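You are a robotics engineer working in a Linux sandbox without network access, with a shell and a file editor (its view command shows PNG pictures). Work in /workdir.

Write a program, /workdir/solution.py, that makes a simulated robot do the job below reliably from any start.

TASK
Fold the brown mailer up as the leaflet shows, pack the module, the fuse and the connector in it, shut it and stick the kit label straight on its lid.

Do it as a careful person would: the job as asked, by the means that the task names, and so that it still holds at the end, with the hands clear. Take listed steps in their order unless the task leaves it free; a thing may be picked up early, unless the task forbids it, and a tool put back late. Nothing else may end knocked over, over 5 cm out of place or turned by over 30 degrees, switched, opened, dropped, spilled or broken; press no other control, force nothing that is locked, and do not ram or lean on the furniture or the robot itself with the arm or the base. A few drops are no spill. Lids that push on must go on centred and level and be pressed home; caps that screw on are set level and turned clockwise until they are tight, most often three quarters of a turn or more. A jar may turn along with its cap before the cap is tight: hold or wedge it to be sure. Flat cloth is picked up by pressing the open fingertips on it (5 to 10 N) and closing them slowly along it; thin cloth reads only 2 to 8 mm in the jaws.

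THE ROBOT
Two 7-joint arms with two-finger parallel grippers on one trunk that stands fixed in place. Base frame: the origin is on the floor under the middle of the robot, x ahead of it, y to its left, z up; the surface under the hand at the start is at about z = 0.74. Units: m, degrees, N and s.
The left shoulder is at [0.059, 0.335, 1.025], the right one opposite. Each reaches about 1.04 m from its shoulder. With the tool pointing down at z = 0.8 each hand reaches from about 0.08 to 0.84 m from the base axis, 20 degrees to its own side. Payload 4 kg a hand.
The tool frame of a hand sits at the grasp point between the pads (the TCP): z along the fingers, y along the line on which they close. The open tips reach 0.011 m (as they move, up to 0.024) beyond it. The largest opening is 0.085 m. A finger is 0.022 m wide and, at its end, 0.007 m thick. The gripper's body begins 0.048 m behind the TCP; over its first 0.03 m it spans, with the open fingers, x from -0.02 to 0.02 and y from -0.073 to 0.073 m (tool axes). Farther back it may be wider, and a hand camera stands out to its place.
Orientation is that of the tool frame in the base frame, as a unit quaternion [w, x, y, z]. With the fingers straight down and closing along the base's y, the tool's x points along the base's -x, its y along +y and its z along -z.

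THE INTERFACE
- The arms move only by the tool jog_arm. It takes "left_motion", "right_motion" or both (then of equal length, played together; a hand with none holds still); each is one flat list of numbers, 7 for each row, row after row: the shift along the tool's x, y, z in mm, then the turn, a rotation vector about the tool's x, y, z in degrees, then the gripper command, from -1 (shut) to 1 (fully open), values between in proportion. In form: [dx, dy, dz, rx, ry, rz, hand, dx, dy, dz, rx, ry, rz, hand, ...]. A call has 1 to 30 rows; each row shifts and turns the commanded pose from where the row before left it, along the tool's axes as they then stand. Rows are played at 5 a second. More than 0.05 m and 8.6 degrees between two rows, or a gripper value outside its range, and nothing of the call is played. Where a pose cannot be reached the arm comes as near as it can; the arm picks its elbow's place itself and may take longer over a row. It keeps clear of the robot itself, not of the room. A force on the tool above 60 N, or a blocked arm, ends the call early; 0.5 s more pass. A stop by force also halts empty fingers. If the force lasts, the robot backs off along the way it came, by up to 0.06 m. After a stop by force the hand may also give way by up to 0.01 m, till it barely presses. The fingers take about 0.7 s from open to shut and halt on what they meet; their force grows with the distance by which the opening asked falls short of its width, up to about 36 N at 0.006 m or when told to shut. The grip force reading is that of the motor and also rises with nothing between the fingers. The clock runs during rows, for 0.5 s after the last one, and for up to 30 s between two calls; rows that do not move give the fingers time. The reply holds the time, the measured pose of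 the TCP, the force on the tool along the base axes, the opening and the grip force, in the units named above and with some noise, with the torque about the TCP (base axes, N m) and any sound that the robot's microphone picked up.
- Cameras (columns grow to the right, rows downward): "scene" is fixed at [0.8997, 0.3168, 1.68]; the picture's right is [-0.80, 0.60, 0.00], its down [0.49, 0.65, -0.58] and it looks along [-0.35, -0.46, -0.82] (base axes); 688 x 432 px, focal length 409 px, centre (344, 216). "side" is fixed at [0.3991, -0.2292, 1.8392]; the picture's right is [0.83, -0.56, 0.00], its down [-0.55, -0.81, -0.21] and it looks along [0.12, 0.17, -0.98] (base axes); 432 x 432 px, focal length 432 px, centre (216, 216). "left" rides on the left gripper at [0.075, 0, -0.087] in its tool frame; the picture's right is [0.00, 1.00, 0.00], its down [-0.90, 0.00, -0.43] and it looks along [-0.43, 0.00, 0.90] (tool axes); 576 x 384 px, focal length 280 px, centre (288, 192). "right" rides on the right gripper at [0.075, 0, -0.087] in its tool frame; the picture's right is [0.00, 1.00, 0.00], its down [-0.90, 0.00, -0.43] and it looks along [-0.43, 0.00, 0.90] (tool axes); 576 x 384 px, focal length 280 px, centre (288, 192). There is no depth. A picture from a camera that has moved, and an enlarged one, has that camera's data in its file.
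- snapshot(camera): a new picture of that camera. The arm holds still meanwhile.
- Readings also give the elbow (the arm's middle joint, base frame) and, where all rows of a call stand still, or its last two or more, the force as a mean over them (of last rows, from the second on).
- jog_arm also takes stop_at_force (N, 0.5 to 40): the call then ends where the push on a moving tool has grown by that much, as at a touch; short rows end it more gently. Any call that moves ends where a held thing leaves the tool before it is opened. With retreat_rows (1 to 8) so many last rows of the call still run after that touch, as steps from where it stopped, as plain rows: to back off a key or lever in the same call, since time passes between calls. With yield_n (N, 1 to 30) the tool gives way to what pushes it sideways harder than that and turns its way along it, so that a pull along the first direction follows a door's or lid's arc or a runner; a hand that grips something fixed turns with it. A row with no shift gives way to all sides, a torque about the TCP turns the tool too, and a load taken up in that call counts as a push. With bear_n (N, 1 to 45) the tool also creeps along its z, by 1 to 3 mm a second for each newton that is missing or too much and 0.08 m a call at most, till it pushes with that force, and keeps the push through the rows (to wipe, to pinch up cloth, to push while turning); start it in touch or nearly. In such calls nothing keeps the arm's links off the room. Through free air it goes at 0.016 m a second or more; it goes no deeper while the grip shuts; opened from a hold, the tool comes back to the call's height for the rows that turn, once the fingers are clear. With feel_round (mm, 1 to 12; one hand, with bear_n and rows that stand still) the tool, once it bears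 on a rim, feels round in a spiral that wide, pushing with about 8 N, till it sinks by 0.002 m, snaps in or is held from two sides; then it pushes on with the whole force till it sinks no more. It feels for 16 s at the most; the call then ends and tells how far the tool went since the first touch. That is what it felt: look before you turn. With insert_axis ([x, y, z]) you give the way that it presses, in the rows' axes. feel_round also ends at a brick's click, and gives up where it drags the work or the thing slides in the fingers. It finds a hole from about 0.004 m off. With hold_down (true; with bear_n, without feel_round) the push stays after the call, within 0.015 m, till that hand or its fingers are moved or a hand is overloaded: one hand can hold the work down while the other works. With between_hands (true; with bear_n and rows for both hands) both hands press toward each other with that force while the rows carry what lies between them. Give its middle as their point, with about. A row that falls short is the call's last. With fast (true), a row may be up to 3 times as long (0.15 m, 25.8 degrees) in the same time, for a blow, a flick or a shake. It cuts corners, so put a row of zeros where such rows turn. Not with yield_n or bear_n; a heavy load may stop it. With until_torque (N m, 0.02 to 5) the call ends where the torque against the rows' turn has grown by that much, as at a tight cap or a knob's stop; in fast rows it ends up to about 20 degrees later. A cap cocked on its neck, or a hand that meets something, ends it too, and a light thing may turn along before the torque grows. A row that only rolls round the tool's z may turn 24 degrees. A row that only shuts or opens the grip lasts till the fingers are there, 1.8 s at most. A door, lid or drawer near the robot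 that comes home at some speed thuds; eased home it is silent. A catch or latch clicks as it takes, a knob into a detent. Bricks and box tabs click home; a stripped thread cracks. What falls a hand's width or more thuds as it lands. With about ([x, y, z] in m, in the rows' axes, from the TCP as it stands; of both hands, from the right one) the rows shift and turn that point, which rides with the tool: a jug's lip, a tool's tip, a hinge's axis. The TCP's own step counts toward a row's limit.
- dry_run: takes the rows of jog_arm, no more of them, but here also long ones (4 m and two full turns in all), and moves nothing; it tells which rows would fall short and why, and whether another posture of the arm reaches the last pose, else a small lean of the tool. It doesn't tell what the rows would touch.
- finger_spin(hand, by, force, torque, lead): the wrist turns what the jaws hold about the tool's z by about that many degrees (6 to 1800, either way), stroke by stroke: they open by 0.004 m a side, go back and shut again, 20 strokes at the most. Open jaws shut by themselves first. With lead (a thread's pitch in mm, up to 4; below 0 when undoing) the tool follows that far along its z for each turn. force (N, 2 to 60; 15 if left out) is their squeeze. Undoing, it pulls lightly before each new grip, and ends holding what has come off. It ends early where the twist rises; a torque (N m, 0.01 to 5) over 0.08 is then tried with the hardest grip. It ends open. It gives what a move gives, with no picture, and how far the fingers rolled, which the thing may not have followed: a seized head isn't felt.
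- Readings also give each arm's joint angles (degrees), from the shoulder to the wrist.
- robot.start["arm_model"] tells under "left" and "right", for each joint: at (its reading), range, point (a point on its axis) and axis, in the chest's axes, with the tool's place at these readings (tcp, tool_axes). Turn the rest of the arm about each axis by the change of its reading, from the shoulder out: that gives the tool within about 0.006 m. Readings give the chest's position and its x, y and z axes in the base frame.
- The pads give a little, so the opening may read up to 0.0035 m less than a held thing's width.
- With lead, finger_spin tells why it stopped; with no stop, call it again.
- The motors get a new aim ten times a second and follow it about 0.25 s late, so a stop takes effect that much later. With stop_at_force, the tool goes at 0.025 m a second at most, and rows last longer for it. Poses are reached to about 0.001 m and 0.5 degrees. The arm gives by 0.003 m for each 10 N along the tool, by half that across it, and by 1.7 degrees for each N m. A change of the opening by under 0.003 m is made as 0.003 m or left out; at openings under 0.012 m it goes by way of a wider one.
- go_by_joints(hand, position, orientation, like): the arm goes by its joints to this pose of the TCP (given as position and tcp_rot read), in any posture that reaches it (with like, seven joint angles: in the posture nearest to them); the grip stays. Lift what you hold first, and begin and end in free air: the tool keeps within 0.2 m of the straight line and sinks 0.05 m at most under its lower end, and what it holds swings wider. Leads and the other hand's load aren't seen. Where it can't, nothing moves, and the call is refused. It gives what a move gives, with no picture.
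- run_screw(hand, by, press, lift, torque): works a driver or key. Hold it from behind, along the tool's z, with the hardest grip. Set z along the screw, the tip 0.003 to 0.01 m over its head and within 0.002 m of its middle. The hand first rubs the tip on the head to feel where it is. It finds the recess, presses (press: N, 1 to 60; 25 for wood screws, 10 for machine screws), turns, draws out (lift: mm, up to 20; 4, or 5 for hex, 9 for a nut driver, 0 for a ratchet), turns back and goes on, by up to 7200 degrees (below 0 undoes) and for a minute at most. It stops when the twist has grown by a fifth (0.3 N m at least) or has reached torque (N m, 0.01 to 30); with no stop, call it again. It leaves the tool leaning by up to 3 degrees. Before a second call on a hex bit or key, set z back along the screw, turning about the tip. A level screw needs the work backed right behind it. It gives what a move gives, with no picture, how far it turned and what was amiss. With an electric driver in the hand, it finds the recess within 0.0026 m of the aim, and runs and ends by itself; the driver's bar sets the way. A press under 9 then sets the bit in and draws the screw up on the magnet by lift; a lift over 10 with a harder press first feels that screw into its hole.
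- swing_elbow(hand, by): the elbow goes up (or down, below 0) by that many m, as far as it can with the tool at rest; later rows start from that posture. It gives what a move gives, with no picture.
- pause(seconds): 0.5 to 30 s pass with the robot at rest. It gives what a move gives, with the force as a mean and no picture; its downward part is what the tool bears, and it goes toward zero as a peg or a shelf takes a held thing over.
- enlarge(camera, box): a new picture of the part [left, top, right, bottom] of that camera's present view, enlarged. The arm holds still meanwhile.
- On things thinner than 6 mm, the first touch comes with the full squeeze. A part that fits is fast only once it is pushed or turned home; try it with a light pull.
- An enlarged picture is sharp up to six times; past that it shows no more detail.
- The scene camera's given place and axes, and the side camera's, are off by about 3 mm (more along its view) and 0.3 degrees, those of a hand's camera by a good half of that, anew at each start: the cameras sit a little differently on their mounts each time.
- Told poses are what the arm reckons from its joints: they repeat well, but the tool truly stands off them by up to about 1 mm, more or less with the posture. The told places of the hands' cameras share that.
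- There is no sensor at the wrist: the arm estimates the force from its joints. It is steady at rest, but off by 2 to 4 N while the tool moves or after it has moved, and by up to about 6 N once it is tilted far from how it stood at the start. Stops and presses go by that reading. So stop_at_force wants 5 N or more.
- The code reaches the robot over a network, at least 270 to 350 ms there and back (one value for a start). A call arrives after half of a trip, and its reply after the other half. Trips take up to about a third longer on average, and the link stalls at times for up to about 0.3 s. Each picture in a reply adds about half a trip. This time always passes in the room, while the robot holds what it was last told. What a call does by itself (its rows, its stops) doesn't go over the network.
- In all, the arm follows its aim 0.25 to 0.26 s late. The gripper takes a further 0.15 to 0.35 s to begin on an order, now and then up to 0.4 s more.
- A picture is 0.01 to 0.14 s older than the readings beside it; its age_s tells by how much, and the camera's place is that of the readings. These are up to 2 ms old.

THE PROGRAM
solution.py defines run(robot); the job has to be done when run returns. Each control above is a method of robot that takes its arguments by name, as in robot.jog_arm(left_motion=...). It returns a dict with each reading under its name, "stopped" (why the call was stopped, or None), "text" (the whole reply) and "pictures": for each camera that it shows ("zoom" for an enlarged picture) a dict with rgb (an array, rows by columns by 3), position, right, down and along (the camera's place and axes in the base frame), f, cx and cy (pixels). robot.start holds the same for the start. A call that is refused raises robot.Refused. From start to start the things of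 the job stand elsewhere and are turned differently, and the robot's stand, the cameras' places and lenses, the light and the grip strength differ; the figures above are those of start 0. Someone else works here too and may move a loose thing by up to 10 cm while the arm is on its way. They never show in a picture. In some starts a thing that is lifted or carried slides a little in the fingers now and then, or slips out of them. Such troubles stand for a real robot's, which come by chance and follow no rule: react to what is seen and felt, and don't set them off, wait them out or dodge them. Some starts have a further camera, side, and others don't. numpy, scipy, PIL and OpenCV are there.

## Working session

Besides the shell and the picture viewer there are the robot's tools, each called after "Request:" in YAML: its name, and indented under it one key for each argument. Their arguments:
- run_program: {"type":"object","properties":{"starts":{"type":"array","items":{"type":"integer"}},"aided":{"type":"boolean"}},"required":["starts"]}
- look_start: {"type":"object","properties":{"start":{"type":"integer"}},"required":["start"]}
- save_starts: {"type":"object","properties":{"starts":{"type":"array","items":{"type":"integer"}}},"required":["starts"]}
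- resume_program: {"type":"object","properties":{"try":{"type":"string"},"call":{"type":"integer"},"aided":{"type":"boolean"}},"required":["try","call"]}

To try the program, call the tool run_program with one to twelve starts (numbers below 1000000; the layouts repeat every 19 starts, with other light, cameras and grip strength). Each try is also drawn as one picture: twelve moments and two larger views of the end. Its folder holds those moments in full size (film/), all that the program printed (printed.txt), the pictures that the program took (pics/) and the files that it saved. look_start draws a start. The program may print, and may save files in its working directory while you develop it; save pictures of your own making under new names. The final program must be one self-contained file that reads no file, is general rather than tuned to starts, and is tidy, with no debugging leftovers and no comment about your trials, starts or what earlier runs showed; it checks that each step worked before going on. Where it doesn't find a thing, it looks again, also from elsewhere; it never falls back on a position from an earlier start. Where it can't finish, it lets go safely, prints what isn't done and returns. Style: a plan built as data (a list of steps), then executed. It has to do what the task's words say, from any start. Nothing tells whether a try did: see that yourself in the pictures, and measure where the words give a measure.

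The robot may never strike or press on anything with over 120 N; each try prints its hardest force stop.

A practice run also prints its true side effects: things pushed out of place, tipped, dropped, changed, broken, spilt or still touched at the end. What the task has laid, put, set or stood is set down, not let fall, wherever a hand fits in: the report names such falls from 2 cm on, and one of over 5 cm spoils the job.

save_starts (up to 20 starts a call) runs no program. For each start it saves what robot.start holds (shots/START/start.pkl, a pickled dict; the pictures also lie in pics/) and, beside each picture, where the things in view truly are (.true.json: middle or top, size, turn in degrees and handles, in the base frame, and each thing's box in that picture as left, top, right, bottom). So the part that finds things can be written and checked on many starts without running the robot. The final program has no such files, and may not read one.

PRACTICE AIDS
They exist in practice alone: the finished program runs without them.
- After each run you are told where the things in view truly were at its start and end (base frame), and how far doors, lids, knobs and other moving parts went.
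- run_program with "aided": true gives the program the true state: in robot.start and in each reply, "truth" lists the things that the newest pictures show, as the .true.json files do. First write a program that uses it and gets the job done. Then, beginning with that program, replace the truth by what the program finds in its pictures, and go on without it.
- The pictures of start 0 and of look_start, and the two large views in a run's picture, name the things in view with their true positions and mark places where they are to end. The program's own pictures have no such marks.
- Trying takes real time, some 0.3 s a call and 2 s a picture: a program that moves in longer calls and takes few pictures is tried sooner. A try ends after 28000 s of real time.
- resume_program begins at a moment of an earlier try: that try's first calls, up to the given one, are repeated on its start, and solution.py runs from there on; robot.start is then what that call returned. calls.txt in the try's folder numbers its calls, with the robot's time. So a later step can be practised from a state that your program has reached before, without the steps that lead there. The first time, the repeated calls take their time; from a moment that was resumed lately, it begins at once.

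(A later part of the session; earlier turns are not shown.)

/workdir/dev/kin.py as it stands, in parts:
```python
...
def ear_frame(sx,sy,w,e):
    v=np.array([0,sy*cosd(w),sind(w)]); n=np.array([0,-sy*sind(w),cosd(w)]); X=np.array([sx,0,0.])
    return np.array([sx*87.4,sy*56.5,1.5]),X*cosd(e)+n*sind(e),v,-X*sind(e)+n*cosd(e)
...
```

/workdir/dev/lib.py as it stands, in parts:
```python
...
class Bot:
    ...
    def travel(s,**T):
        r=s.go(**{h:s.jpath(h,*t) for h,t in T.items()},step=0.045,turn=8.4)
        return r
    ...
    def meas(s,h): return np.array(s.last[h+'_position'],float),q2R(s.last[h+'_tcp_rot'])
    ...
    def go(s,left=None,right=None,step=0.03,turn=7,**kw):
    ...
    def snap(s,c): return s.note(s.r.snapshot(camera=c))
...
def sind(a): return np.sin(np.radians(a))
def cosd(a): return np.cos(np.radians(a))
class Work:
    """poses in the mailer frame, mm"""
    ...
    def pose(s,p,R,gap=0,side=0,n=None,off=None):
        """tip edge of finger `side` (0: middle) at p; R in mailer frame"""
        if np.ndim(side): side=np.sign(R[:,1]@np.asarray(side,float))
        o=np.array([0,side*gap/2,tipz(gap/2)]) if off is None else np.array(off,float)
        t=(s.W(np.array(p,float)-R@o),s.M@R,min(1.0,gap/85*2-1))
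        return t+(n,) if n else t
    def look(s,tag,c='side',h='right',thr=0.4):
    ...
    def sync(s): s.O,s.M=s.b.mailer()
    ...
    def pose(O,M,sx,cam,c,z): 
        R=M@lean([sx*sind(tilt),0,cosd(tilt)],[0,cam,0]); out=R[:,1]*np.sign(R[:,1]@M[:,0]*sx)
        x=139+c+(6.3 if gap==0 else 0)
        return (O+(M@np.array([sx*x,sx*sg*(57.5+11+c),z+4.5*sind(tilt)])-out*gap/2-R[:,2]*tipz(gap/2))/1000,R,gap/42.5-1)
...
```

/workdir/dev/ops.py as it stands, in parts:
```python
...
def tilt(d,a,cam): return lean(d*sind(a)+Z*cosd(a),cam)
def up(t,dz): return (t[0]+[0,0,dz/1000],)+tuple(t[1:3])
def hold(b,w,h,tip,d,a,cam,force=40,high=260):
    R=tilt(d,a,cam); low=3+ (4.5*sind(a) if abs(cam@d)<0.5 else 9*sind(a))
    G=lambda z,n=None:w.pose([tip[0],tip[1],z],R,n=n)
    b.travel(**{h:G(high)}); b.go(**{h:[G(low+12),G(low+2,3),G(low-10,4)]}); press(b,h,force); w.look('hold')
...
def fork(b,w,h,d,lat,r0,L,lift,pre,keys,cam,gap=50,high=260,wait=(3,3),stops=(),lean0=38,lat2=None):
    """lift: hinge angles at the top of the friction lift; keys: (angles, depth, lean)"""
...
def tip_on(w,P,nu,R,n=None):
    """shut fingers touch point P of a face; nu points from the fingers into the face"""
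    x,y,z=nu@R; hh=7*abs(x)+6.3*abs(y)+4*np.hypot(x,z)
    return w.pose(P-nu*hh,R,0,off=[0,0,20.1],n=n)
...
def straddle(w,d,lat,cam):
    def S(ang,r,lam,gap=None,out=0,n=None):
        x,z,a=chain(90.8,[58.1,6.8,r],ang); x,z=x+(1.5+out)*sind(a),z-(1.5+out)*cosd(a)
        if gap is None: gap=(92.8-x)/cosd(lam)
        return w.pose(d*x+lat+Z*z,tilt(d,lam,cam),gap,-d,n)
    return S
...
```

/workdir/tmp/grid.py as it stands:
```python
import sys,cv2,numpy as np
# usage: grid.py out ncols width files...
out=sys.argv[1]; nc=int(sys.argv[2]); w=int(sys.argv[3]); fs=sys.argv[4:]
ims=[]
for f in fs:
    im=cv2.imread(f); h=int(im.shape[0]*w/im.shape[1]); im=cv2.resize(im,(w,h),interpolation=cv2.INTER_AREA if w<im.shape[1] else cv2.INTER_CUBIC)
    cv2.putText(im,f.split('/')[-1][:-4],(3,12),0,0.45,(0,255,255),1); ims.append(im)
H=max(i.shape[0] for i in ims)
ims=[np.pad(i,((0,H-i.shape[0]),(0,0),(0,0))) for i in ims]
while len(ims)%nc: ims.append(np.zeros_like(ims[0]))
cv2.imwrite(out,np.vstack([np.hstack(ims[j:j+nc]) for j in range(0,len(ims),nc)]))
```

Request:
resume_program:
  try: "runs/039_start12"
  call: 82
  aided: true

```text
start 12: the program ran to its end; ended at 231 s after 29 calls; force stops 0; side effects: bx box is still touched; picture: runs/047_start12/film.png
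truly, at the start (base frame, m): brown mailer middle [0.342, 0.019, 0.741], turned -81.0 degrees; module middle [0.39, 0.364, 0.749], turned -174.0 degrees; brown mailer inside top [0.346, 0.02, 0.743], turned -81.0 degrees; fuse middle [0.551, 0.325, 0.75], turned 159.0 degrees; connector middle [0.47, 0.302, 0.751], turned -73.0 degrees; kit label middle [0.293, -0.362, 0.815], turned -51.0 degrees; brown mailer right outer wall middle [0.361, -0.099, 0.741], turned to -0.0 degrees (shut 90.0, open 0.0); brown mailer right back ear middle [0.443, -0.078, 0.741], turned to 0.0 degrees (shut 90.0, open 0.0); brown mailer back wall middle [0.427, 0.033, 0.741], turned to -0.0 degrees (shut 90.0, open 0.0); brown mailer right wall top middle [0.366, -0.131, 0.741], turned to 0.0 degrees (shut 90.0, open 0.0); brown mailer right front ear middle [0.277, -0.105, 0.741], turned to -0.0 degrees (shut 90.0, open 0.0); brown mailer front wall middle [0.258, 0.006, 0.741], turned to 0.0 degrees (shut 90.0, open 0.0); brown mailer right inner wall middle [0.371, -0.162, 0.741], turned to 0.0 degrees (shut 90.0, open 0.0); masking tape middle [0.797, 0.385, 0.752], turned -82.0 degrees; brown mailer right lid wing middle [0.526, -0.053, 0.741], turned to 0.0 degrees (shut 90.0, open 0.0); brown mailer lid middle [0.509, 0.046, 0.741], turned to -0.0 degrees (shut 90.0, open 0.0)
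truly, at the end (base frame, m): brown mailer middle [0.419, 0.081, 0.741], turned -180.0 degrees; module middle [0.39, 0.364, 0.749], turned -174.0 degrees; brown mailer inside top [0.419, 0.077, 0.743], turned -180.0 degrees; fuse middle [0.551, 0.325, 0.75], turned 159.0 degrees; connector middle [0.47, 0.302, 0.751], turned -73.0 degrees; kit label middle [0.293, -0.362, 0.815], turned -51.0 degrees; brown mailer front wall middle [0.419, 0.134, 0.77], turned to 96.6 degrees (shut 90.0, open 0.0); brown mailer right outer wall middle [0.299, 0.081, 0.742], turned to 0.2 degrees (shut 90.0, open 0.0); brown mailer right back ear middle [0.307, 0.019, 0.769], turned to -0.9 degrees (shut 90.0, open 0.0); brown mailer right wall top middle [0.267, 0.081, 0.742], turned to 0.1 degrees (shut 90.0, open 0.0); brown mailer back wall middle [0.42, 0.02, 0.77], turned to 80.2 degrees (shut 90.0, open 0.0); brown mailer left front ear middle [0.524, 0.152, 0.771], turned to -45.1 degrees (shut 90.0, open 0.0); brown mailer right front ear middle [0.314, 0.152, 0.771], turned to -45.1 degrees (shut 90.0, open 0.0); brown mailer right lid wing middle [0.319, 0.008, 0.854], turned to 0.0 degrees (shut 90.0, open 0.0); brown mailer right inner wall middle [0.235, 0.081, 0.742], turned to -0.0 degrees (shut 90.0, open 0.0); brown mailer lid middle [0.42, 0.008, 0.853], turned to 3.0 degrees (shut 90.0, open 0.0)
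truly, parts that move: brown mailer right outer wall turns from 90 (shut) to 0 (open) degrees: -0 at the start, -0 to 0.2 on the way, 0.2 at the end; brown mailer right back ear turns from 90 (shut) to 0 (open) degrees: 0 at the start, -0.9 to 0 on the way, -0.9 at the end; brown mailer back wall turns from 90 (shut) to 0 (open) degrees: -0 at the start, -0 to 80.3 on the way, 80.2 at the end; brown mailer right wall top turns from 90 (shut) to 0 (open) degrees: 0 at the start, 0 to 0.1 on the way, 0.1 at the end; brown mailer right front ear turns from 90 (shut) to 0 (open) degrees: -0 at the start, -78.9 to -0 on the way, -45.1 at the end; brown mailer front wall turns from 90 (shut) to 0 (open) degrees: 0 at the start, 0 to 161.4 on the way, 96.6 at the end; brown mailer right inner wall turns from 90 (shut) to 0 (open) degrees: 0 at the start, 0 to 0 on the way, -0 at the end; brown mailer right lid wing turns from 90 (shut) to 0 (open) degrees: 0 at the start, 0 to 0 on the way, 0 at the end
hold l:F[0,0,0]e[1,-1,-1] r:F[6,10,47]e[1,1,20] RBE=-1 RFE=-1 BW=80 FW=81 L=3 TF=1 at=(418,81,-179,0)
130 l:F[-1,-4,2]e[0,-1,-1] FW=127 LFE=-1 at=(419,81,-180,0)
140 FW=137 RFE=-5 LFE=-5
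145 l:F[1,-7,6]e[0,-3,0] FW=141 RFE=-12 LFE=-12
150 FW=144 RFE=-20 LFE=-20
155 l:F[3,-10,11]e[0,-4,2] FW=147 RFE=-28 LFE=-28
160 FW=153 RFE=-50 LFE=-50
165 FW=159 RFE=-70 LFE=-70
170 l:F[3,-10,17]e[0,-4,5] FW=160 RFE=-76 LFE=-76
175 l:F[3,-13,24]e[0,-4,8] FW=161 RFE=-79 LFE=-79
held
free l:F[-1,0,1]e[0,-1,-1] FW=97 LFE=-45 RFE=-45
```

```bash
cd /workdir; tail -3 runs/046_start12/calls.txt; cat > solution.py <<'E'
import sys; sys.path.insert(0,'/workdir/dev')
from ops import *
from kin import ear_frame
def run(robot):
    b=Bot(robot)
    w=Work(b); P=w.pose
    def N(a,dz=0,n=None):
        H,u,v,m=ear_frame(1,1,a,90); return w.pose(H+30*u+52*v+dz*Z,tilt(-Y,15,-X*0+X),0,n=n)
    b.go(left=[up(b.cmd['left']+(None,),80)])
    def N(a,dz=0,n=None):
        H,u,v,m=ear_frame(1,1,a,90); return w.pose(H+33*u+50*v+dz*Z,tilt(-Y,12,-Y),0,n=n)
    b.go(left=[N(72,90),N(72,10),N(72,-2,3)]); w.look('on ear')
    b.go(left=[N(a,-3) for a in range(74,95,2)]); w.look('nudged')
    b.go(left=[N(90,10),N(90,90)]); w.look('free')
    S=straddle(w,X,-6*Y,-Y)
    b.go(left=[S((52,30,20),30,45,70,50),S((52,30,20),30,45,70,8)]); w.look('before')
    b.go(left=[S((a,35,25),30,45,70) for a in(50,55,60,65,70,75,80,85,90)]); w.look('up')
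    K=np.array([(90,35,25,30,45),(90,60,40,30,35),(90,75,55,30,22),(90,85,65,32,12),(90,90,75,34,5),(90,90,85,35,0)],float)
    for k0,k1 in zip(K,K[1:]):
        b.go(left=[S(k[:3],k[3],k[4],n=2) for k in np.linspace(k0,k1,4)[1:]]); w.look(k1.tolist()); print(b.last['left_finger_gap'],b.last['left_finger_force'],[v for k,v in b.last.items() if 'sound' in k or 'heard' in k]); b.snap('left')
    b.go(left=[S((90,90,90),34,0,7,n=6)]); w.look('pinch'); print(b.last['text'][:300]); b.snap('left')
    b.go(left=[P([87,-6,30],tilt(X,0,-Y),40,n=5),P([87,-6,130],tilt(X,0,-Y),40)]); w.look('free'); b.snap('left')
E
```

```text
147 323.1 s jog_arm
148 323.4 s snapshot
149 324.0 s snapshot
```

Request:
resume_program:
  try: "runs/046_start12"
  call: 148
  aided: true

```text
start 12: the program ran to its end; ended at 366 s after 33 calls; force stops 0; side effects: bx box front is still touched; picture: runs/048_start12/film.png
truly, at the start (base frame, m): brown mailer middle [0.342, 0.019, 0.741], turned -81.0 degrees; module middle [0.39, 0.364, 0.749], turned -174.0 degrees; brown mailer inside top [0.346, 0.02, 0.743], turned -81.0 degrees; fuse middle [0.551, 0.325, 0.75], turned 159.0 degrees; connector middle [0.47, 0.302, 0.751], turned -73.0 degrees; kit label middle [0.293, -0.362, 0.815], turned -51.0 degrees; brown mailer right outer wall middle [0.361, -0.099, 0.741], turned to -0.0 degrees (shut 90.0, open 0.0); brown mailer right back ear middle [0.443, -0.078, 0.741], turned to 0.0 degrees (shut 90.0, open 0.0); brown mailer back wall middle [0.427, 0.033, 0.741], turned to -0.0 degrees (shut 90.0, open 0.0); brown mailer right wall top middle [0.366, -0.131, 0.741], turned to 0.0 degrees (shut 90.0, open 0.0); brown mailer right front ear middle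 [0.277, -0.105, 0.741], turned to -0.0 degrees (shut 90.0, open 0.0); brown mailer front wall middle [0.258, 0.006, 0.741], turned to 0.0 degrees (shut 90.0, open 0.0); brown mailer right inner wall middle [0.371, -0.162, 0.741], turned to 0.0 degrees (shut 90.0, open 0.0); masking tape middle [0.797, 0.385, 0.752], turned -82.0 degrees; brown mailer right lid wing middle [0.526, -0.053, 0.741], turned to 0.0 degrees (shut 90.0, open 0.0); brown mailer lid middle [0.509, 0.046, 0.741], turned to -0.0 degrees (shut 90.0, open 0.0)
truly, at the end (base frame, m): brown mailer middle [0.432, 0.039, 0.742], turned 90.0 degrees; module middle [0.39, 0.364, 0.749], turned -174.0 degrees; brown mailer inside top [0.428, 0.039, 0.743], turned 90.0 degrees; fuse middle [0.551, 0.325, 0.75], turned 159.0 degrees; connector middle [0.471, 0.302, 0.751], turned -74.0 degrees; kit label middle [0.293, -0.362, 0.815], turned -51.0 degrees; brown mailer front wall middle [0.49, 0.039, 0.77], turned to 88.3 degrees (shut 90.0, open 0.0); brown mailer left front ear middle [0.49, -0.073, 0.769], turned to -1.0 degrees (shut 90.0, open 0.0); brown mailer right inner wall middle [0.432, 0.139, 0.806], turned to 63.4 degrees (shut 90.0, open 0.0); brown mailer right lid wing middle [0.358, 0.14, 0.854], turned to 0.0 degrees (shut 90.0, open 0.0); brown mailer left outer wall middle [0.432, -0.081, 0.742], turned to 0.2 degrees (shut 90.0, open 0.0); brown mailer right wall top middle [0.432, 0.166, 0.791], turned to 40.8 degrees (shut 90.0, open 0.0); brown mailer left wall top middle [0.433, -0.113, 0.742], turned to 0.1 degrees (shut 90.0, open 0.0); brown mailer lid middle [0.358, 0.039, 0.853], turned to 1.4 degrees (shut 90.0, open 0.0); brown mailer right front ear middle [0.465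, 0.127, 0.77], turned to 89.4 degrees (shut 90.0, open 0.0); brown mailer right back ear middle [0.396, 0.128, 0.773], turned to 86.9 degrees (shut 90.0, open 0.0)
truly, parts that move: brown mailer right outer wall turns from 90 (shut) to 0 (open) degrees: -0 at the start, -2.9 to 90.6 on the way, 52 at the end; brown mailer right back ear turns from 90 (shut) to 0 (open) degrees: 0 at the start, -0.9 to 155.5 on the way, 86.9 at the end; brown mailer back wall turns from 90 (shut) to 0 (open) degrees: -0 at the start, -0 to 84.5 on the way, 82.5 at the end; brown mailer right wall top turns from 90 (shut) to 0 (open) degrees: 0 at the start, 0 to 72.1 on the way, 40.8 at the end; brown mailer right front ear turns from 90 (shut) to 0 (open) degrees: -0 at the start, -1.2 to 154.8 on the way, 89.4 at the end; brown mailer front wall turns from 90 (shut) to 0 (open) degrees: 0 at the start, 0 to 89 on the way, 88.3 at the end; brown mailer right inner wall turns from 90 (shut) to 0 (open) degrees: 0 at the start, 0 to 110.7 on the way, 63.4 at the end; brown mailer right lid wing turns from 90 (shut) to 0 (open) degrees: 0 at the start, 0 to 0 on the way, 0 at the end
on ear l:F[1,-1,7]e[-1,-1,2] r:F[-1,0,12]e[0,-1,6] RBE=92 RIW=20 FW=88 LFE=-1 RWT=30 ROW=48 RFE=91 L=3 at=(431,38,90,0)
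nudged l:F[1,5,15]e[-2,0,6] RBE=93 RWT=29 ROW=47 L=0
free l:F[2,0,1]e[-1,0,0] TF=1 L=1 BW=80
before RWT=30 ROW=50 RBE=92 at=(432,38,90,0)
up RWT=36 RIW=22 ROW=90
[90.0,60.0,40.0,30.0,35.0] RWT=62 RIW=36
0.0448 1.1 []
STOP row 6 (left hand): the held thing left the tool; 
[90.0,75.0,55.0,30.0,22.0] r:F[-2,2,9]e[0,-1,5] RWT=70 RIW=57 ROW=89 RBE=91 BW=81 at=(432,39,90,0)
0.0352 1.1 []
[90.0,85.0,65.0,32.0,12.0] l:F[2,0,5]e[0,-1,1] RWT=72 RIW=75 ROW=88 RBE=89
0.0263 1.6 []
[90.0,90.0,75.0,34.0,5.0] l:F[-1,0,4]e[0,0,1] RIW=92 ROW=89
0.0192 2.1 []
[90.0,90.0,85.0,35.0,0.0] l:F[2,1,4]e[0,0,1] RIW=101 RFE=90 BW=82
0.0141 2.1 []
pinch RWT=69 RIW=111 ROW=90 RBE=90
time_s: 360.5
left_position: [0.4373, 0.1258, 0.7904]
left_tcp_rot: [-0.002, 1.0, 0.001, -0.002]
left_force: [-0.9, 3.7, 4.7]
left_moment: [0.0, 0.01, -0.02]
left_finger_gap: 0.0092
left_finger_force: 11.1
left_joint angles: [19.3, 38.2, -13.0, 108.3, 14.1, 35.2, -41.3]
left_elbow: [0.3061, 0.2491, 
free l:F[0,0,0]e[0,0,1] RIW=63 RWT=41 RFE=89 RBE=87 ROW=52
```

```bash
cd /workdir; ls runs/048_start12/pics/*left.png; python3 tmp/grid.py tmp/g.png 3 576 runs/048_start12/pics/*left.png; cat runs/048_start12/calls.txt | tail -36
```

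```text
runs/048_start12/pics/203_left.png
runs/048_start12/pics/208_left.png
runs/048_start12/pics/211_left.png
runs/048_start12/pics/214_left.png
runs/048_start12/pics/217_left.png
runs/048_start12/pics/220_left.png
runs/048_start12/pics/224_left.png
146 321.9 s jog_arm
147 323.1 s jog_arm
148 323.4 s snapshot
149 325.1 s jog_arm
150 327.8 s jog_arm
151 328.1 s snapshot
152 331.3 s jog_arm
153 331.6 s snapshot
154 333.6 s jog_arm
155 333.9 s snapshot
156 336.6 s jog_arm
157 336.9 s snapshot
158 339.8 s jog_arm
159 340.2 s snapshot
160 342.9 s jog_arm
161 343.2 s snapshot
162 343.8 s snapshot
163 346.6 s jog_arm
164 347.6 s jog_arm
165 348.0 s snapshot
166 348.4 s snapshot
167 351.1 s jog_arm
168 351.4 s snapshot
169 351.9 s snapshot
170 354.1 s jog_arm
171 354.5 s snapshot
172 355.0 s snapshot
173 357.2 s jog_arm
174 357.5 s snapshot
175 358.0 s snapshot
176 360.5 s jog_arm
177 360.8 s snapshot
178 361.3 s snapshot
179 365.2 s jog_arm
180 365.6 s snapshot
181 366.0 s snapshot
```

View /workdir/tmp/g.png

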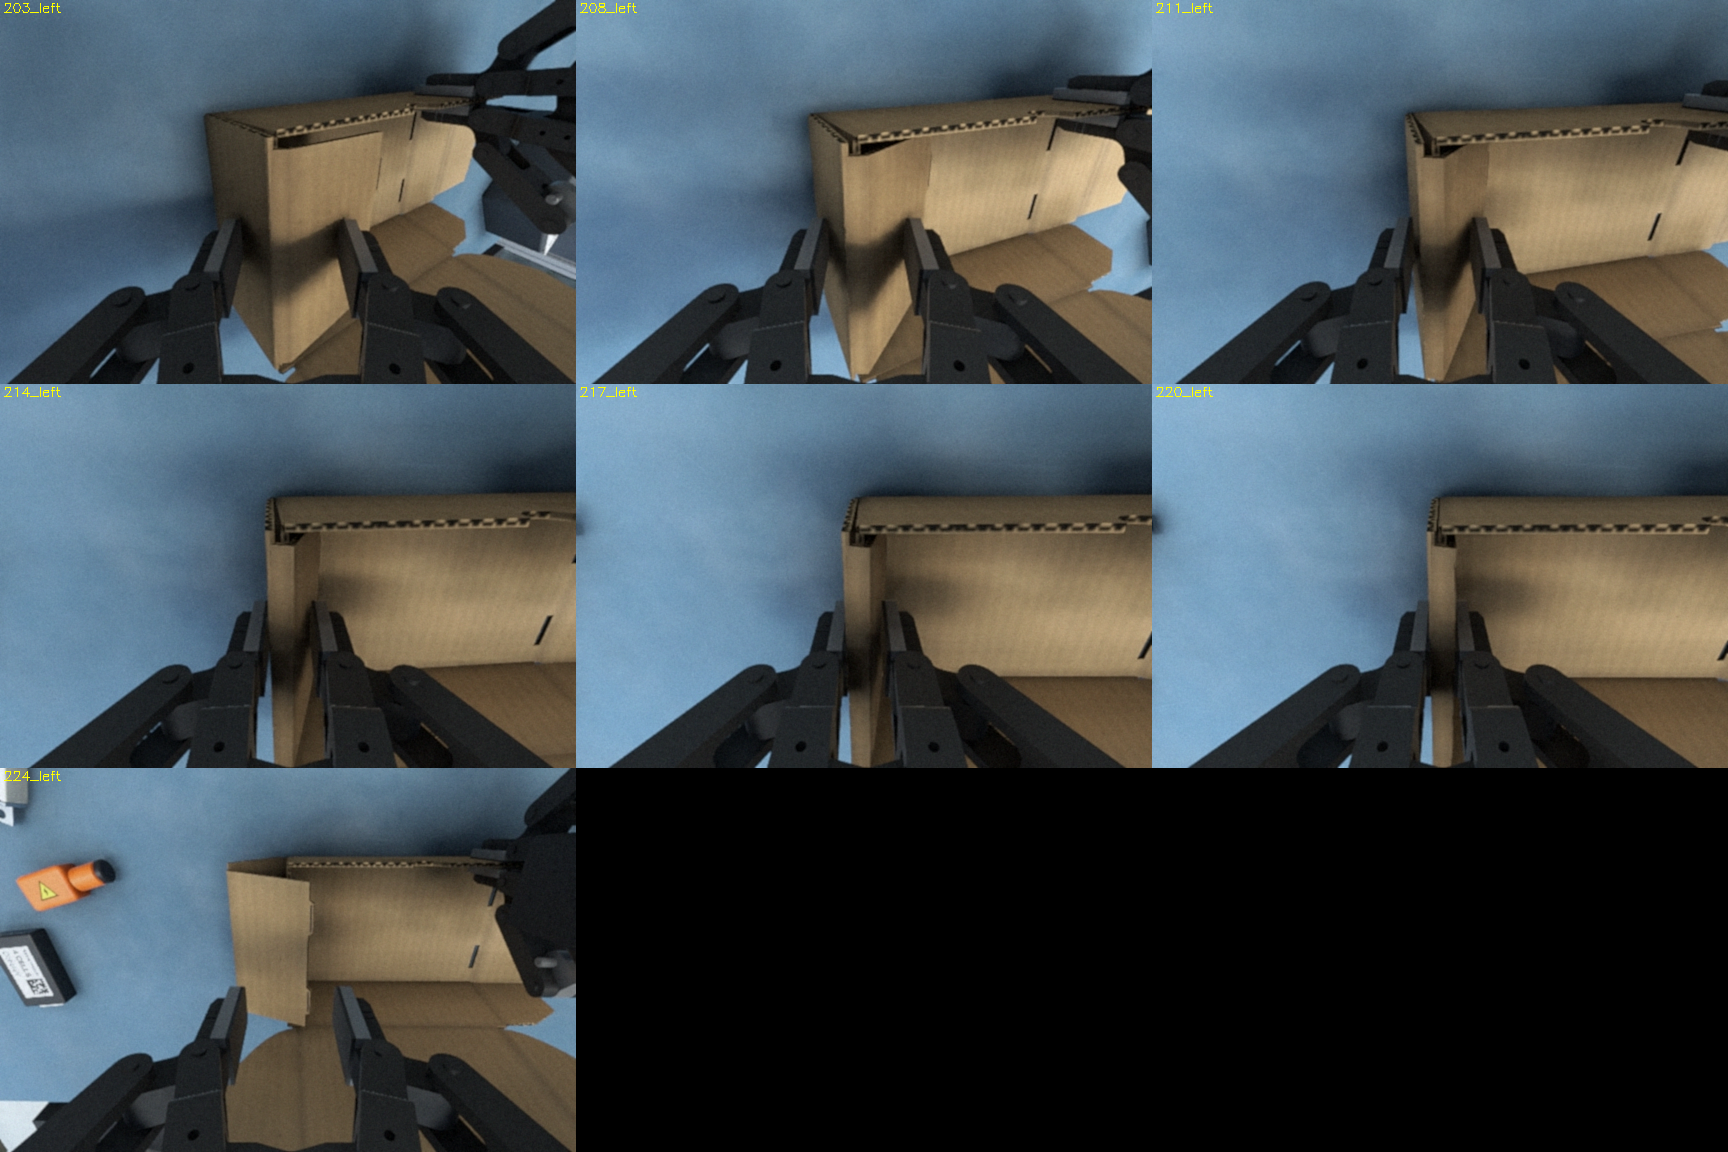

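```bash
cd /workdir; cat > solution.py <<'E'
import sys; sys.path.insert(0,'/workdir/dev')
from ops import *
def snd(b): print([ (k,v) for k,v in b.last.items() if not k.startswith(('left','right','chest','time','text','pictures','truth','stopped'))], b.last['left_finger_gap'],b.last['left_finger_force'])
def run(robot):
    b=Bot(robot)
    w=Work(b); P=w.pose; w.look('start')
    for i in range(6):
        b.go(left=[up(b.cmd['left']+(None,),-3)+(2,)]); snd(b); w.look(i)
    b.snap('left')
    b.go(left=[P([87,-6,22],tilt(X,0,-Y),40,n=5),P([87,-6,130],tilt(X,0,-Y),40)]); snd(b); w.look('free'); b.snap('left')
E
```

```text
(no output)
```

Request:
resume_program:
  try: "runs/048_start12"
  call: 176
  aided: true

```text
start 12: the program ran to its end; ended at 376 s after 17 calls; force stops 0; side effects: bx box front is still touched; picture: runs/049_start12/film.png
truly, at the start (base frame, m): brown mailer middle [0.342, 0.019, 0.741], turned -81.0 degrees; module middle [0.39, 0.364, 0.749], turned -174.0 degrees; brown mailer inside top [0.346, 0.02, 0.743], turned -81.0 degrees; fuse middle [0.551, 0.325, 0.75], turned 159.0 degrees; connector middle [0.47, 0.302, 0.751], turned -73.0 degrees; kit label middle [0.293, -0.362, 0.815], turned -51.0 degrees; brown mailer right outer wall middle [0.361, -0.099, 0.741], turned to -0.0 degrees (shut 90.0, open 0.0); brown mailer right back ear middle [0.443, -0.078, 0.741], turned to 0.0 degrees (shut 90.0, open 0.0); brown mailer back wall middle [0.427, 0.033, 0.741], turned to -0.0 degrees (shut 90.0, open 0.0); brown mailer right wall top middle [0.366, -0.131, 0.741], turned to 0.0 degrees (shut 90.0, open 0.0); brown mailer right front ear middle [0.277, -0.105, 0.741], turned to -0.0 degrees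 (shut 90.0, open 0.0); brown mailer front wall middle [0.258, 0.006, 0.741], turned to 0.0 degrees (shut 90.0, open 0.0); brown mailer right inner wall middle [0.371, -0.162, 0.741], turned to 0.0 degrees (shut 90.0, open 0.0); masking tape middle [0.797, 0.385, 0.752], turned -82.0 degrees; brown mailer right lid wing middle [0.526, -0.053, 0.741], turned to 0.0 degrees (shut 90.0, open 0.0); brown mailer lid middle [0.509, 0.046, 0.741], turned to -0.0 degrees (shut 90.0, open 0.0)
truly, at the end (base frame, m): brown mailer middle [0.433, 0.039, 0.742], turned 90.0 degrees; module middle [0.39, 0.364, 0.749], turned -174.0 degrees; brown mailer inside top [0.429, 0.039, 0.743], turned 90.0 degrees; fuse middle [0.551, 0.325, 0.75], turned 159.0 degrees; connector middle [0.471, 0.302, 0.751], turned -74.0 degrees; kit label middle [0.293, -0.362, 0.815], turned -51.0 degrees; brown mailer front wall middle [0.49, 0.039, 0.77], turned to 88.4 degrees (shut 90.0, open 0.0); brown mailer left front ear middle [0.49, -0.073, 0.769], turned to -1.0 degrees (shut 90.0, open 0.0); brown mailer right inner wall middle [0.433, 0.139, 0.805], turned to 65.5 degrees (shut 90.0, open 0.0); brown mailer right lid wing middle [0.359, 0.14, 0.854], turned to 0.0 degrees (shut 90.0, open 0.0); brown mailer left outer wall middle [0.433, -0.081, 0.742], turned to 0.2 degrees (shut 90.0, open 0.0); brown mailer right wall top middle [0.433, 0.166, 0.791], turned to 40.8 degrees (shut 90.0, open 0.0); brown mailer left wall top middle [0.433, -0.113, 0.742], turned to 0.0 degrees (shut 90.0, open 0.0); brown mailer lid middle [0.359, 0.039, 0.853], turned to 1.4 degrees (shut 90.0, open 0.0); brown mailer right front ear middle [0.465, 0.127, 0.77], turned to 89.4 degrees (shut 90.0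, open 0.0); brown mailer right back ear middle [0.396, 0.128, 0.773], turned to 86.5 degrees (shut 90.0, open 0.0)
truly, parts that move: brown mailer right outer wall turns from 90 (shut) to 0 (open) degrees: -0 at the start, -0 to 90.4 on the way, 90.3 at the end; brown mailer right back ear turns from 90 (shut) to 0 (open) degrees: 0 at the start, 0 to 93.2 on the way, 86.5 at the end; brown mailer back wall turns from 90 (shut) to 0 (open) degrees: -0 at the start, -0 to 82.6 on the way, 82.6 at the end; brown mailer right wall top turns from 90 (shut) to 0 (open) degrees: 0 at the start, 0 to 72.1 on the way, 40.8 at the end; brown mailer right front ear turns from 90 (shut) to 0 (open) degrees: -0 at the start, -0 to 91.1 on the way, 89.4 at the end; brown mailer front wall turns from 90 (shut) to 0 (open) degrees: 0 at the start, 0 to 88.4 on the way, 88.4 at the end; brown mailer right inner wall turns from 90 (shut) to 0 (open) degrees: 0 at the start, 0 to 110.8 on the way, 65.5 at the end; brown mailer right lid wing turns from 90 (shut) to 0 (open) degrees: 0 at the start, 0 to 0 on the way, 0 at the end
start l:F[4,1,5]e[2,0,0] r:F[-2,1,10]e[0,-1,5] RWT=69 RIW=111 ROW=90 RFE=90 RBE=90 FW=88 LFE=-1 BW=82 at=(432,39,90,0)
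[] 0.0092 10.8
0 l:F[5,2,9]e[2,0,3] BW=83
[] 0.0092 11.5
1 l:F[4,3,15]e[2,0,6]
[] 0.0092 11.9
2 RWT=70 RIW=110
[] 0.0092 11.3
3 at=(432,38,90,0)
[] 0.0092 11.6
4 l:F[6,0,16]e[2,-2,6]
[] 0.0092 11.8
5
[] 0.0407 0.0
free l:F[-1,1,1]e[0,0,0] RIW=66 RWT=41 L=1 RFE=89 RBE=86 at=(433,39,90,0)
```

```bash
cd /workdir; cat >> dev/ops.py <<'E'
def wall_tip(w,d,lat,a,lam,cam,r=42,out=0,n=None):
    v=d*cosd(a)+Z*sind(a); nu=-d*sind(a)+Z*cosd(a)
    return tip_on(w,d*56.5+lat+1.5*Z+r*v-(1.5+out)*nu,nu,tilt(d,lam,cam),n)
def settle(b,h,pose,n=2,lim=14):
    """command past the arm's give till the measured place is the wanted one"""
    for i in range(n):
        e=pose[0]-b.meas(h)[0]; c=b.cmd[h][0]+e; o=c-pose[0]; o*=min(1,lim/1000/np.linalg.norm(o))
        b.go(**{h:[(pose[0]+o,pose[1],pose[2],3)]})
def withdraw(b,h,dist=130,dz=100):
    p,R=b.meas(h); b.go(**{h:[(p,R,None,3),(p+[0,0,0.002],R,None,2),(p-R[:,2]*dist/1000,R),(p-R[:,2]*dist/1000+[0,0,dz/1000],R)]})
E
cat > solution.py <<'E'
import sys; sys.path.insert(0,'/workdir/dev')
from ops import *
def run(robot):
    b=Bot(robot)
    w=Work(b); P=w.pose
    hold(b,w,'left',(0,-25),-Y,50,-X,40,high=120); w.sync()
    keys=[((0,10,0),22,38),((8,20,2),22,45),((30,27,2),22,20),((50,27,2),22,5),((104,27,2),22,0)]
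    K,seg,G=fork(b,w,'right',Y,0*X,56.5,[58,109.7,50.1],(5,28,9),[4,4],keys,-X,high=120)
    k=K[-1].copy(); k[:2]=55,10
    b.go(right=seg(K[-1],k)); 
    b.go(right=[up(b.cmd['right']+(None,),60)]); w.look('free')
    S=lambda a,out=0,n=None:wall_tip(w,Y,0*X,a,np.interp(a,[90,130],[45,32]),Y,out=out,n=n)
    o=lambda t,dy,dz=0:(t[0]+w.M@np.array([0,dy,dz])/1000,)+t[1:]
    b.go(right=[G(230,260,0)])
    b.travel(right=o(S(50),120,150)); b.go(right=[o(S(50),100),o(S(50),10)]); w.look('under')
    for a0,a1 in((50,90),(90,120),(120,141)):
        b.go(right=[S(a) for a in np.linspace(a0,a1,8)]); w.look(a1)
    robot.pause(seconds=3); w.look('held')
    withdraw(b,'left',170,0); w.look('holder out')
    b.go(right=[S(a) for a in np.linspace(141,154,5)]); w.look(154); settle(b,'right',S(154)); w.look('settled')
    robot.pause(seconds=6); w.look('held'); b.snap('scene')
    b.go(right=[S(a) for a in np.linspace(154,80,12)]+[o(S(80),60)]); w.look('free'); w.sync()
    b.go(right=[o(S(80),120,100),o(S(80),120,260)],left=[up(b.cmd['left']+(None,),100)])
    hold(b,w,'right',(55,0),X,30,-Y,50); w.sync()
    keys=[((15,),12,38),((45,),12,20),((90,),12,5),((110,),12,15),((137,),12,35)]
    K,seg,G=fork(b,w,'left',-Y,25*X,56.5,[57.1],(42,),[14,14,12,7],keys,-X,wait=(3,0.5),stops=(0.5,),lat2=-28*X,high=150)
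    withdraw(b,'right',100,120); w.look('holder out')
    def S(a,n=None):
        x,z=56.5+45*cosd(a)+1.5*sind(a),1.5+45*sind(a)-1.5*cosd(a); return G(x,z,35,n)
    b.go(left=[S(a) for a in np.linspace(137,154,5)]); w.look(154); settle(b,'left',S(154)); w.look('settled')
    robot.pause(seconds=6); w.look('held'); b.snap('scene')
    b.go(left=[S(a) for a in np.linspace(154,137,4)]+seg(K[4],K[3])+seg(K[3],np.array([75,12,10]))); 
    b.go(left=[up(b.cmd['left']+(None,),200)]); w.look('free')
E
```

```text
(no output)
```

Request:
resume_program:
  try: "runs/020_start12"
  call: 9
  aided: true

```text
start 12: the program ran to its end; ended at 209 s after 90 calls; force stops 0; side effects: none; picture: runs/050_start12/film.png
truly, at the start (base frame, m): brown mailer middle [0.342, 0.019, 0.741], turned -81.0 degrees; module middle [0.39, 0.364, 0.749], turned -174.0 degrees; brown mailer inside top [0.346, 0.02, 0.743], turned -81.0 degrees; fuse middle [0.551, 0.325, 0.75], turned 159.0 degrees; connector middle [0.47, 0.302, 0.751], turned -73.0 degrees; kit label middle [0.293, -0.362, 0.815], turned -51.0 degrees; brown mailer right outer wall middle [0.361, -0.099, 0.741], turned to -0.0 degrees (shut 90.0, open 0.0); brown mailer right back ear middle [0.443, -0.078, 0.741], turned to 0.0 degrees (shut 90.0, open 0.0); brown mailer back wall middle [0.427, 0.033, 0.741], turned to -0.0 degrees (shut 90.0, open 0.0); brown mailer right wall top middle [0.366, -0.131, 0.741], turned to 0.0 degrees (shut 90.0, open 0.0); brown mailer right front ear middle [0.277, -0.105, 0.741], turned to -0.0 degrees (shut 90.0, open 0.0); brown mailer front wall middle [0.258, 0.006, 0.741], turned to 0.0 degrees (shut 90.0, open 0.0); brown mailer right inner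 wall middle [0.371, -0.162, 0.741], turned to 0.0 degrees (shut 90.0, open 0.0); masking tape middle [0.797, 0.385, 0.752], turned -82.0 degrees; brown mailer right lid wing middle [0.526, -0.053, 0.741], turned to 0.0 degrees (shut 90.0, open 0.0); brown mailer lid middle [0.509, 0.046, 0.741], turned to -0.0 degrees (shut 90.0, open 0.0)
truly, at the end (base frame, m): brown mailer middle [0.417, 0.065, 0.741], turned 177.0 degrees; module middle [0.39, 0.364, 0.749], turned -174.0 degrees; brown mailer inside top [0.416, 0.061, 0.743], turned 177.0 degrees; fuse middle [0.551, 0.325, 0.75], turned 159.0 degrees; connector middle [0.47, 0.302, 0.751], turned -73.0 degrees; kit label middle [0.293, -0.362, 0.815], turned -51.0 degrees; brown mailer right lid wing middle [0.312, -0.005, 0.854], turned to 0.0 degrees (shut 90.0, open 0.0); brown mailer tuck flap middle [0.412, -0.02, 0.932], turned to -0.4 degrees (shut 90.0, open 0.0); brown mailer lid middle [0.413, -0.011, 0.853], turned to 5.8 degrees (shut 90.0, open 0.0); brown mailer right front ear middle [0.308, 0.134, 0.768], turned to -1.0 degrees (shut 90.0, open 0.0); brown mailer right back ear middle [0.301, 0.008, 0.768], turned to -0.8 degrees (shut 90.0, open 0.0); brown mailer right outer wall middle [0.297, 0.071, 0.742], turned to 0.0 degrees (shut 90.0, open 0.0); brown mailer right wall top middle [0.264, 0.073, 0.742], turned to 0.1 degrees (shut 90.0, open 0.0); brown mailer front wall middle [0.42, 0.128, 0.769], turned to 75.4 degrees (shut 90.0, open 0.0); brown mailer right inner wall middle [0.233, 0.074, 0.742], turned to -0.0 degrees (shut 90.0, open 0.0); brown mailer left lid wing middle [0.513, -0.016, 0.854], turned to 0.0 degrees (shut 90.0, open 0.0)
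truly, parts that move: brown mailer right outer wall turns from 90 (shut) to 0 (open) degrees: -0 at the start, -0 to 0.2 on the way, 0 at the end; brown mailer right back ear turns from 90 (shut) to 0 (open) degrees: 0 at the start, -10.1 to 0.1 on the way, -0.8 at the end; brown mailer back wall turns from 90 (shut) to 0 (open) degrees: -0 at the start, -0 to 141 on the way, 77.6 at the end; brown mailer right wall top turns from 90 (shut) to 0 (open) degrees: 0 at the start, 0 to 0.1 on the way, 0.1 at the end; brown mailer right front ear turns from 90 (shut) to 0 (open) degrees: -0 at the start, -1 to -0 on the way, -1 at the end; brown mailer front wall turns from 90 (shut) to 0 (open) degrees: 0 at the start, 0 to 133.9 on the way, 75.4 at the end; brown mailer right inner wall turns from 90 (shut) to 0 (open) degrees: 0 at the start, 0 to 0 on the way, -0 at the end; brown mailer right lid wing turns from 90 (shut) to 0 (open) degrees: 0 at the start, 0 to 0.1 on the way, 0 at the end
commanded poses NOT restored 50.89999999999995 [ 0.4504  0.2494  1.0002  0.4203 -0.1494  1.0008 32.    ]
hold l:F[2,-6,39]e[0,0,15] r:F[-1,1,2]e[0,0,-1] at=(417,80,-179,0)
edge r:F[-1,7,9]e[-1,4,1]
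lifted 1 r:F[-2,9,3]e[-1,5,0] TF=8 L=25 BW=7
free r:F[-3,1,1]e[0,0,-1] TF=1 L=9 BW=0
under L=10
[8,20,2,22,45] TF=2 L=20 BW=8
[30,27,2,22,20] TF=4 L=32 BW=26
[50,27,2,22,5] L=34 BW=44
[104,27,2,22,0] r:F[0,1,2]e[1,0,0] TF=3 L=31 BW=101
free TF=2 BW=53 L=16
under r:F[-2,4,0]e[0,1,-1]
90 BW=91
120 BW=121 TF=1
141 r:F[-1,11,6]e[0,5,2] BW=137 L=-3 LBE=-4 RBE=-4
held L=-4 LBE=-5 RBE=-5
holder out l:F[-2,-1,0]e[1,-1,0] r:F[-2,4,3]e[-1,0,1] BW=136 L=4 TF=0 RBE=-3 LBE=-3 at=(417,86,-179,0)
154 r:F[-2,4,8]e[-1,1,4] BW=139 L=6 RBE=-6 LBE=-6 at=(418,93,-178,0)
settled BW=141 RBE=-10 LBE=-10 at=(418,96,-179,0)
held
free r:F[-2,2,0]e[0,0,-1] BW=83 RBE=-1 LBE=-1 at=(418,108,-179,0)
hold r:F[8,11,44]e[-1,1,21]
edge l:F[-3,-18,5]e[0,-11,0]
lifted 0.5 l:F[0,-16,0]e[0,-10,-2] FW=17 at=(419,108,-179,0)
lifted 1 l:F[1,-9,2]e[0,-5,0] FW=37
free l:F[0,-1,0]e[-1,-1,0] FW=18
under
[45,12,20] l:F[-2,-4,-2]e[0,-2,-1] r:F[8,8,44]e[-2,0,21] FW=42 at=(419,109,-179,0)
[90,12,5] l:F[0,-5,2]e[0,-3,1] FW=86
[110,12,15] FW=105
[137,12,35] FW=134
holder out r:F[-1,2,0]e[0,1,-1] at=(419,108,-179,0)
154 FW=127 LFE=-1 BW=80 RFE=-1 at=(419,87,179,0)
settled l:F[0,-1,0]e[0,0,0] FW=79 BW=78 at=(417,64,177,0)
held
free FW=75 at=(417,65,177,0)
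```

```bash
cd /workdir; python3 - <<'E'
s=open('solution.py').read()
s=s.replace("hold(b,w,'left',(0,-25),-Y,50","hold(b,w,'left',(0,-32),-Y,50")
s=s.replace("""    robot.pause(seconds=3); w.look('held')
    withdraw(b,'left',170,0); w.look('holder out')
""","")
s=s.replace("""    b.go(right=[o(S(80),120,100),o(S(80),120,260)],left=[up(b.cmd['left']+(None,),100)])
    hold(b,w,'right',(55,0),X,30,-Y,50)""","""    b.go(right=[o(S(80),120,100),o(S(80),120,260)]); withdraw(b,'left',50,120)
    hold(b,w,'right',(-55,13),-X,40,-Y,50)""")
s=s.replace("-Y,25*X,56.5","-Y,-25*X,56.5").replace("lat2=-28*X","lat2=28*X")
s=s.replace("""    withdraw(b,'right',100,120); w.look('holder out')
""","")
s+="    withdraw(b,'right',50,230); w.look('holder out')\n"
open('solution.py','w').write(s)
E
```

```text
(no output)
```

Request:
resume_program:
  try: "runs/020_start12"
  call: 9
  aided: true

```text
start 12: the program crashed; ended at 128 s after 48 calls; force stops 0; side effects: none; picture: runs/051_start12/film.png
truly, at the start (base frame, m): brown mailer middle [0.342, 0.019, 0.741], turned -81.0 degrees; module middle [0.39, 0.364, 0.749], turned -174.0 degrees; brown mailer inside top [0.346, 0.02, 0.743], turned -81.0 degrees; fuse middle [0.551, 0.325, 0.75], turned 159.0 degrees; connector middle [0.47, 0.302, 0.751], turned -73.0 degrees; kit label middle [0.293, -0.362, 0.815], turned -51.0 degrees; brown mailer right outer wall middle [0.361, -0.099, 0.741], turned to -0.0 degrees (shut 90.0, open 0.0); brown mailer right back ear middle [0.443, -0.078, 0.741], turned to 0.0 degrees (shut 90.0, open 0.0); brown mailer back wall middle [0.427, 0.033, 0.741], turned to -0.0 degrees (shut 90.0, open 0.0); brown mailer right wall top middle [0.366, -0.131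, 0.741], turned to 0.0 degrees (shut 90.0, open 0.0); brown mailer right front ear middle [0.277, -0.105, 0.741], turned to -0.0 degrees (shut 90.0, open 0.0); brown mailer front wall middle [0.258, 0.006, 0.741], turned to 0.0 degrees (shut 90.0, open 0.0); brown mailer right inner wall middle [0.371, -0.162, 0.741], turned to 0.0 degrees (shut 90.0, open 0.0); masking tape middle [0.797, 0.385, 0.752], turned -82.0 degrees; brown mailer right lid wing middle [0.526, -0.053, 0.741], turned to 0.0 degrees (shut 90.0, open 0.0); brown mailer lid middle [0.509, 0.046, 0.741], turned to -0.0 degrees (shut 90.0, open 0.0)
truly, at the end (base frame, m): brown mailer middle [0.418, 0.081, 0.741], turned -179.0 degrees; module middle [0.39, 0.364, 0.749], turned -174.0 degrees; brown mailer inside top [0.418, 0.077, 0.743], turned -179.0 degrees; fuse middle [0.551, 0.325, 0.75], turned 159.0 degrees; connector middle [0.47, 0.302, 0.751], turned -73.0 degrees; kit label middle [0.293, -0.362, 0.815], turned -51.0 degrees; brown mailer tuck flap middle [0.419, 0.014, 0.934], turned to 1.4 degrees (shut 90.0, open 0.0); brown mailer lid middle [0.419, 0.019, 0.854], turned to -3.3 degrees (shut 90.0, open 0.0); brown mailer front wall middle [0.416, 0.166, 0.742], turned to 0.1 degrees (shut 90.0, open 0.0); brown mailer right lid wing middle [0.318, 0.018, 0.855], turned to 0.0 degrees (shut 90.0, open 0.0); brown mailer left lid wing middle [0.52, 0.021, 0.855], turned to 0.0 degrees (shut 90.0, open 0.0); brown mailer back wall middle [0.419, 0.024, 0.771], turned to 89.0 degrees (shut 90.0, open 0.0); brown mailer right front ear middle [0.304, 0.163, 0.742], turned to 0.0 degrees (shut 90.0, open 0.0); brown mailer left front ear middle [0.529, 0.167, 0.742], turned to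 0.0 degrees (shut 90.0, open 0.0); brown mailer right outer wall middle [0.298, 0.079, 0.742], turned to 0.0 degrees (shut 90.0, open 0.0); brown mailer left outer wall middle [0.538, 0.083, 0.742], turned to 0.0 degrees (shut 90.0, open 0.0)
truly, parts that move: brown mailer right outer wall turns from 90 (shut) to 0 (open) degrees: -0 at the start, -0 to 0.1 on the way, 0 at the end; brown mailer right back ear turns from 90 (shut) to 0 (open) degrees: 0 at the start, -43.3 to 0.1 on the way, -22.4 at the end; brown mailer back wall turns from 90 (shut) to 0 (open) degrees: -0 at the start, -0 to 150.5 on the way, 89 at the end; brown mailer right wall top turns from 90 (shut) to 0 (open) degrees: 0 at the start, 0 to 0.1 on the way, 0.1 at the end; brown mailer right front ear turns from 90 (shut) to 0 (open) degrees: -0 at the start, -0 to -0 on the way, 0 at the end; brown mailer front wall turns from 90 (shut) to 0 (open) degrees: 0 at the start, 0 to 0.1 on the way, 0.1 at the end; brown mailer right inner wall turns from 90 (shut) to 0 (open) degrees: 0 at the start, 0 to 0 on the way, 0 at the end; brown mailer right lid wing turns from 90 (shut) to 0 (open) degrees: 0 at the start, 0 to 0.1 on the way, 0 at the end
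commanded poses NOT restored 50.89999999999995 [ 0.4504  0.2494  1.0002  0.4203 -0.1494  1.0008 32.    ]
hold l:F[2,-6,39]e[0,0,15] r:F[-2,1,1]e[0,0,-1] at=(417,80,-179,0)
edge r:F[-2,7,8]e[-1,4,1]
lifted 1 r:F[-2,8,4]e[-1,4,0] TF=8 L=24 BW=7
free r:F[-2,1,0]e[0,0,-1] TF=1 L=9 BW=0
under L=10
[8,20,2,22,45] TF=2 L=19 BW=8
[30,27,2,22,20] TF=4 L=30 BW=27
[50,27,2,22,5] L=32 BW=45
[104,27,2,22,0] TF=3 L=29 BW=102
free TF=2 BW=54 L=15
under
90 r:F[-2,5,0]e[0,1,-1] BW=92
120 BW=120 TF=1
141 r:F[-1,10,5]e[0,4,2] BW=137 L=0 RBE=-4 LBE=-4
154 r:F[2,15,10]e[0,6,4] BW=145 L=-12 LBE=-22 RBE=-22
settled r:F[3,25,17]e[-1,13,6] BW=150 L=-20 LBE=-40 RBE=-40
held L=-21 LBE=-43 RBE=-43 at=(418,81,-179,0)
free r:F[-1,2,0]e[0,0,-1] BW=89 L=-3 RBE=-22 LBE=-22
Traceback (most recent call last):
  File "solution.py", line 22, in run
    hold(b,w,'right',(-55,13),-X,40,-Y,50); w.sync()
    ~~~~^^^^^^^^^^^^^^^^^^^^^^^^^^^^^^^^^^
  File "/workdir/dev/ops.py", line 53, in hold
    b.travel(**{h:G(high)}); b.go(**{h:[G(low+12),G(low+2,3),G(low-10,4)]}); press(b,h,force); w.look('hold')
    ~~~~~~~~^^^^^^^^^^^^^^^
  File "/workdir/dev/lib.py", line 38, in travel
    r=s.go(**{h:s.jpath(h,*t) for h,t in T.items()},step=0.045,turn=8.4)
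                ~~~~~~~^^^^^^
  File "/workdir/dev/lib.py", line 34, in jpath
    if q1 is None: raise RuntimeError(f'no posture {h} {p}')
                   ^^^^^^^^^^^^^^^^^^^^^^^^^^^^^^^^^^^^^^^^^
RuntimeError: no posture right [0.4887 0.0692 1.0185]
```

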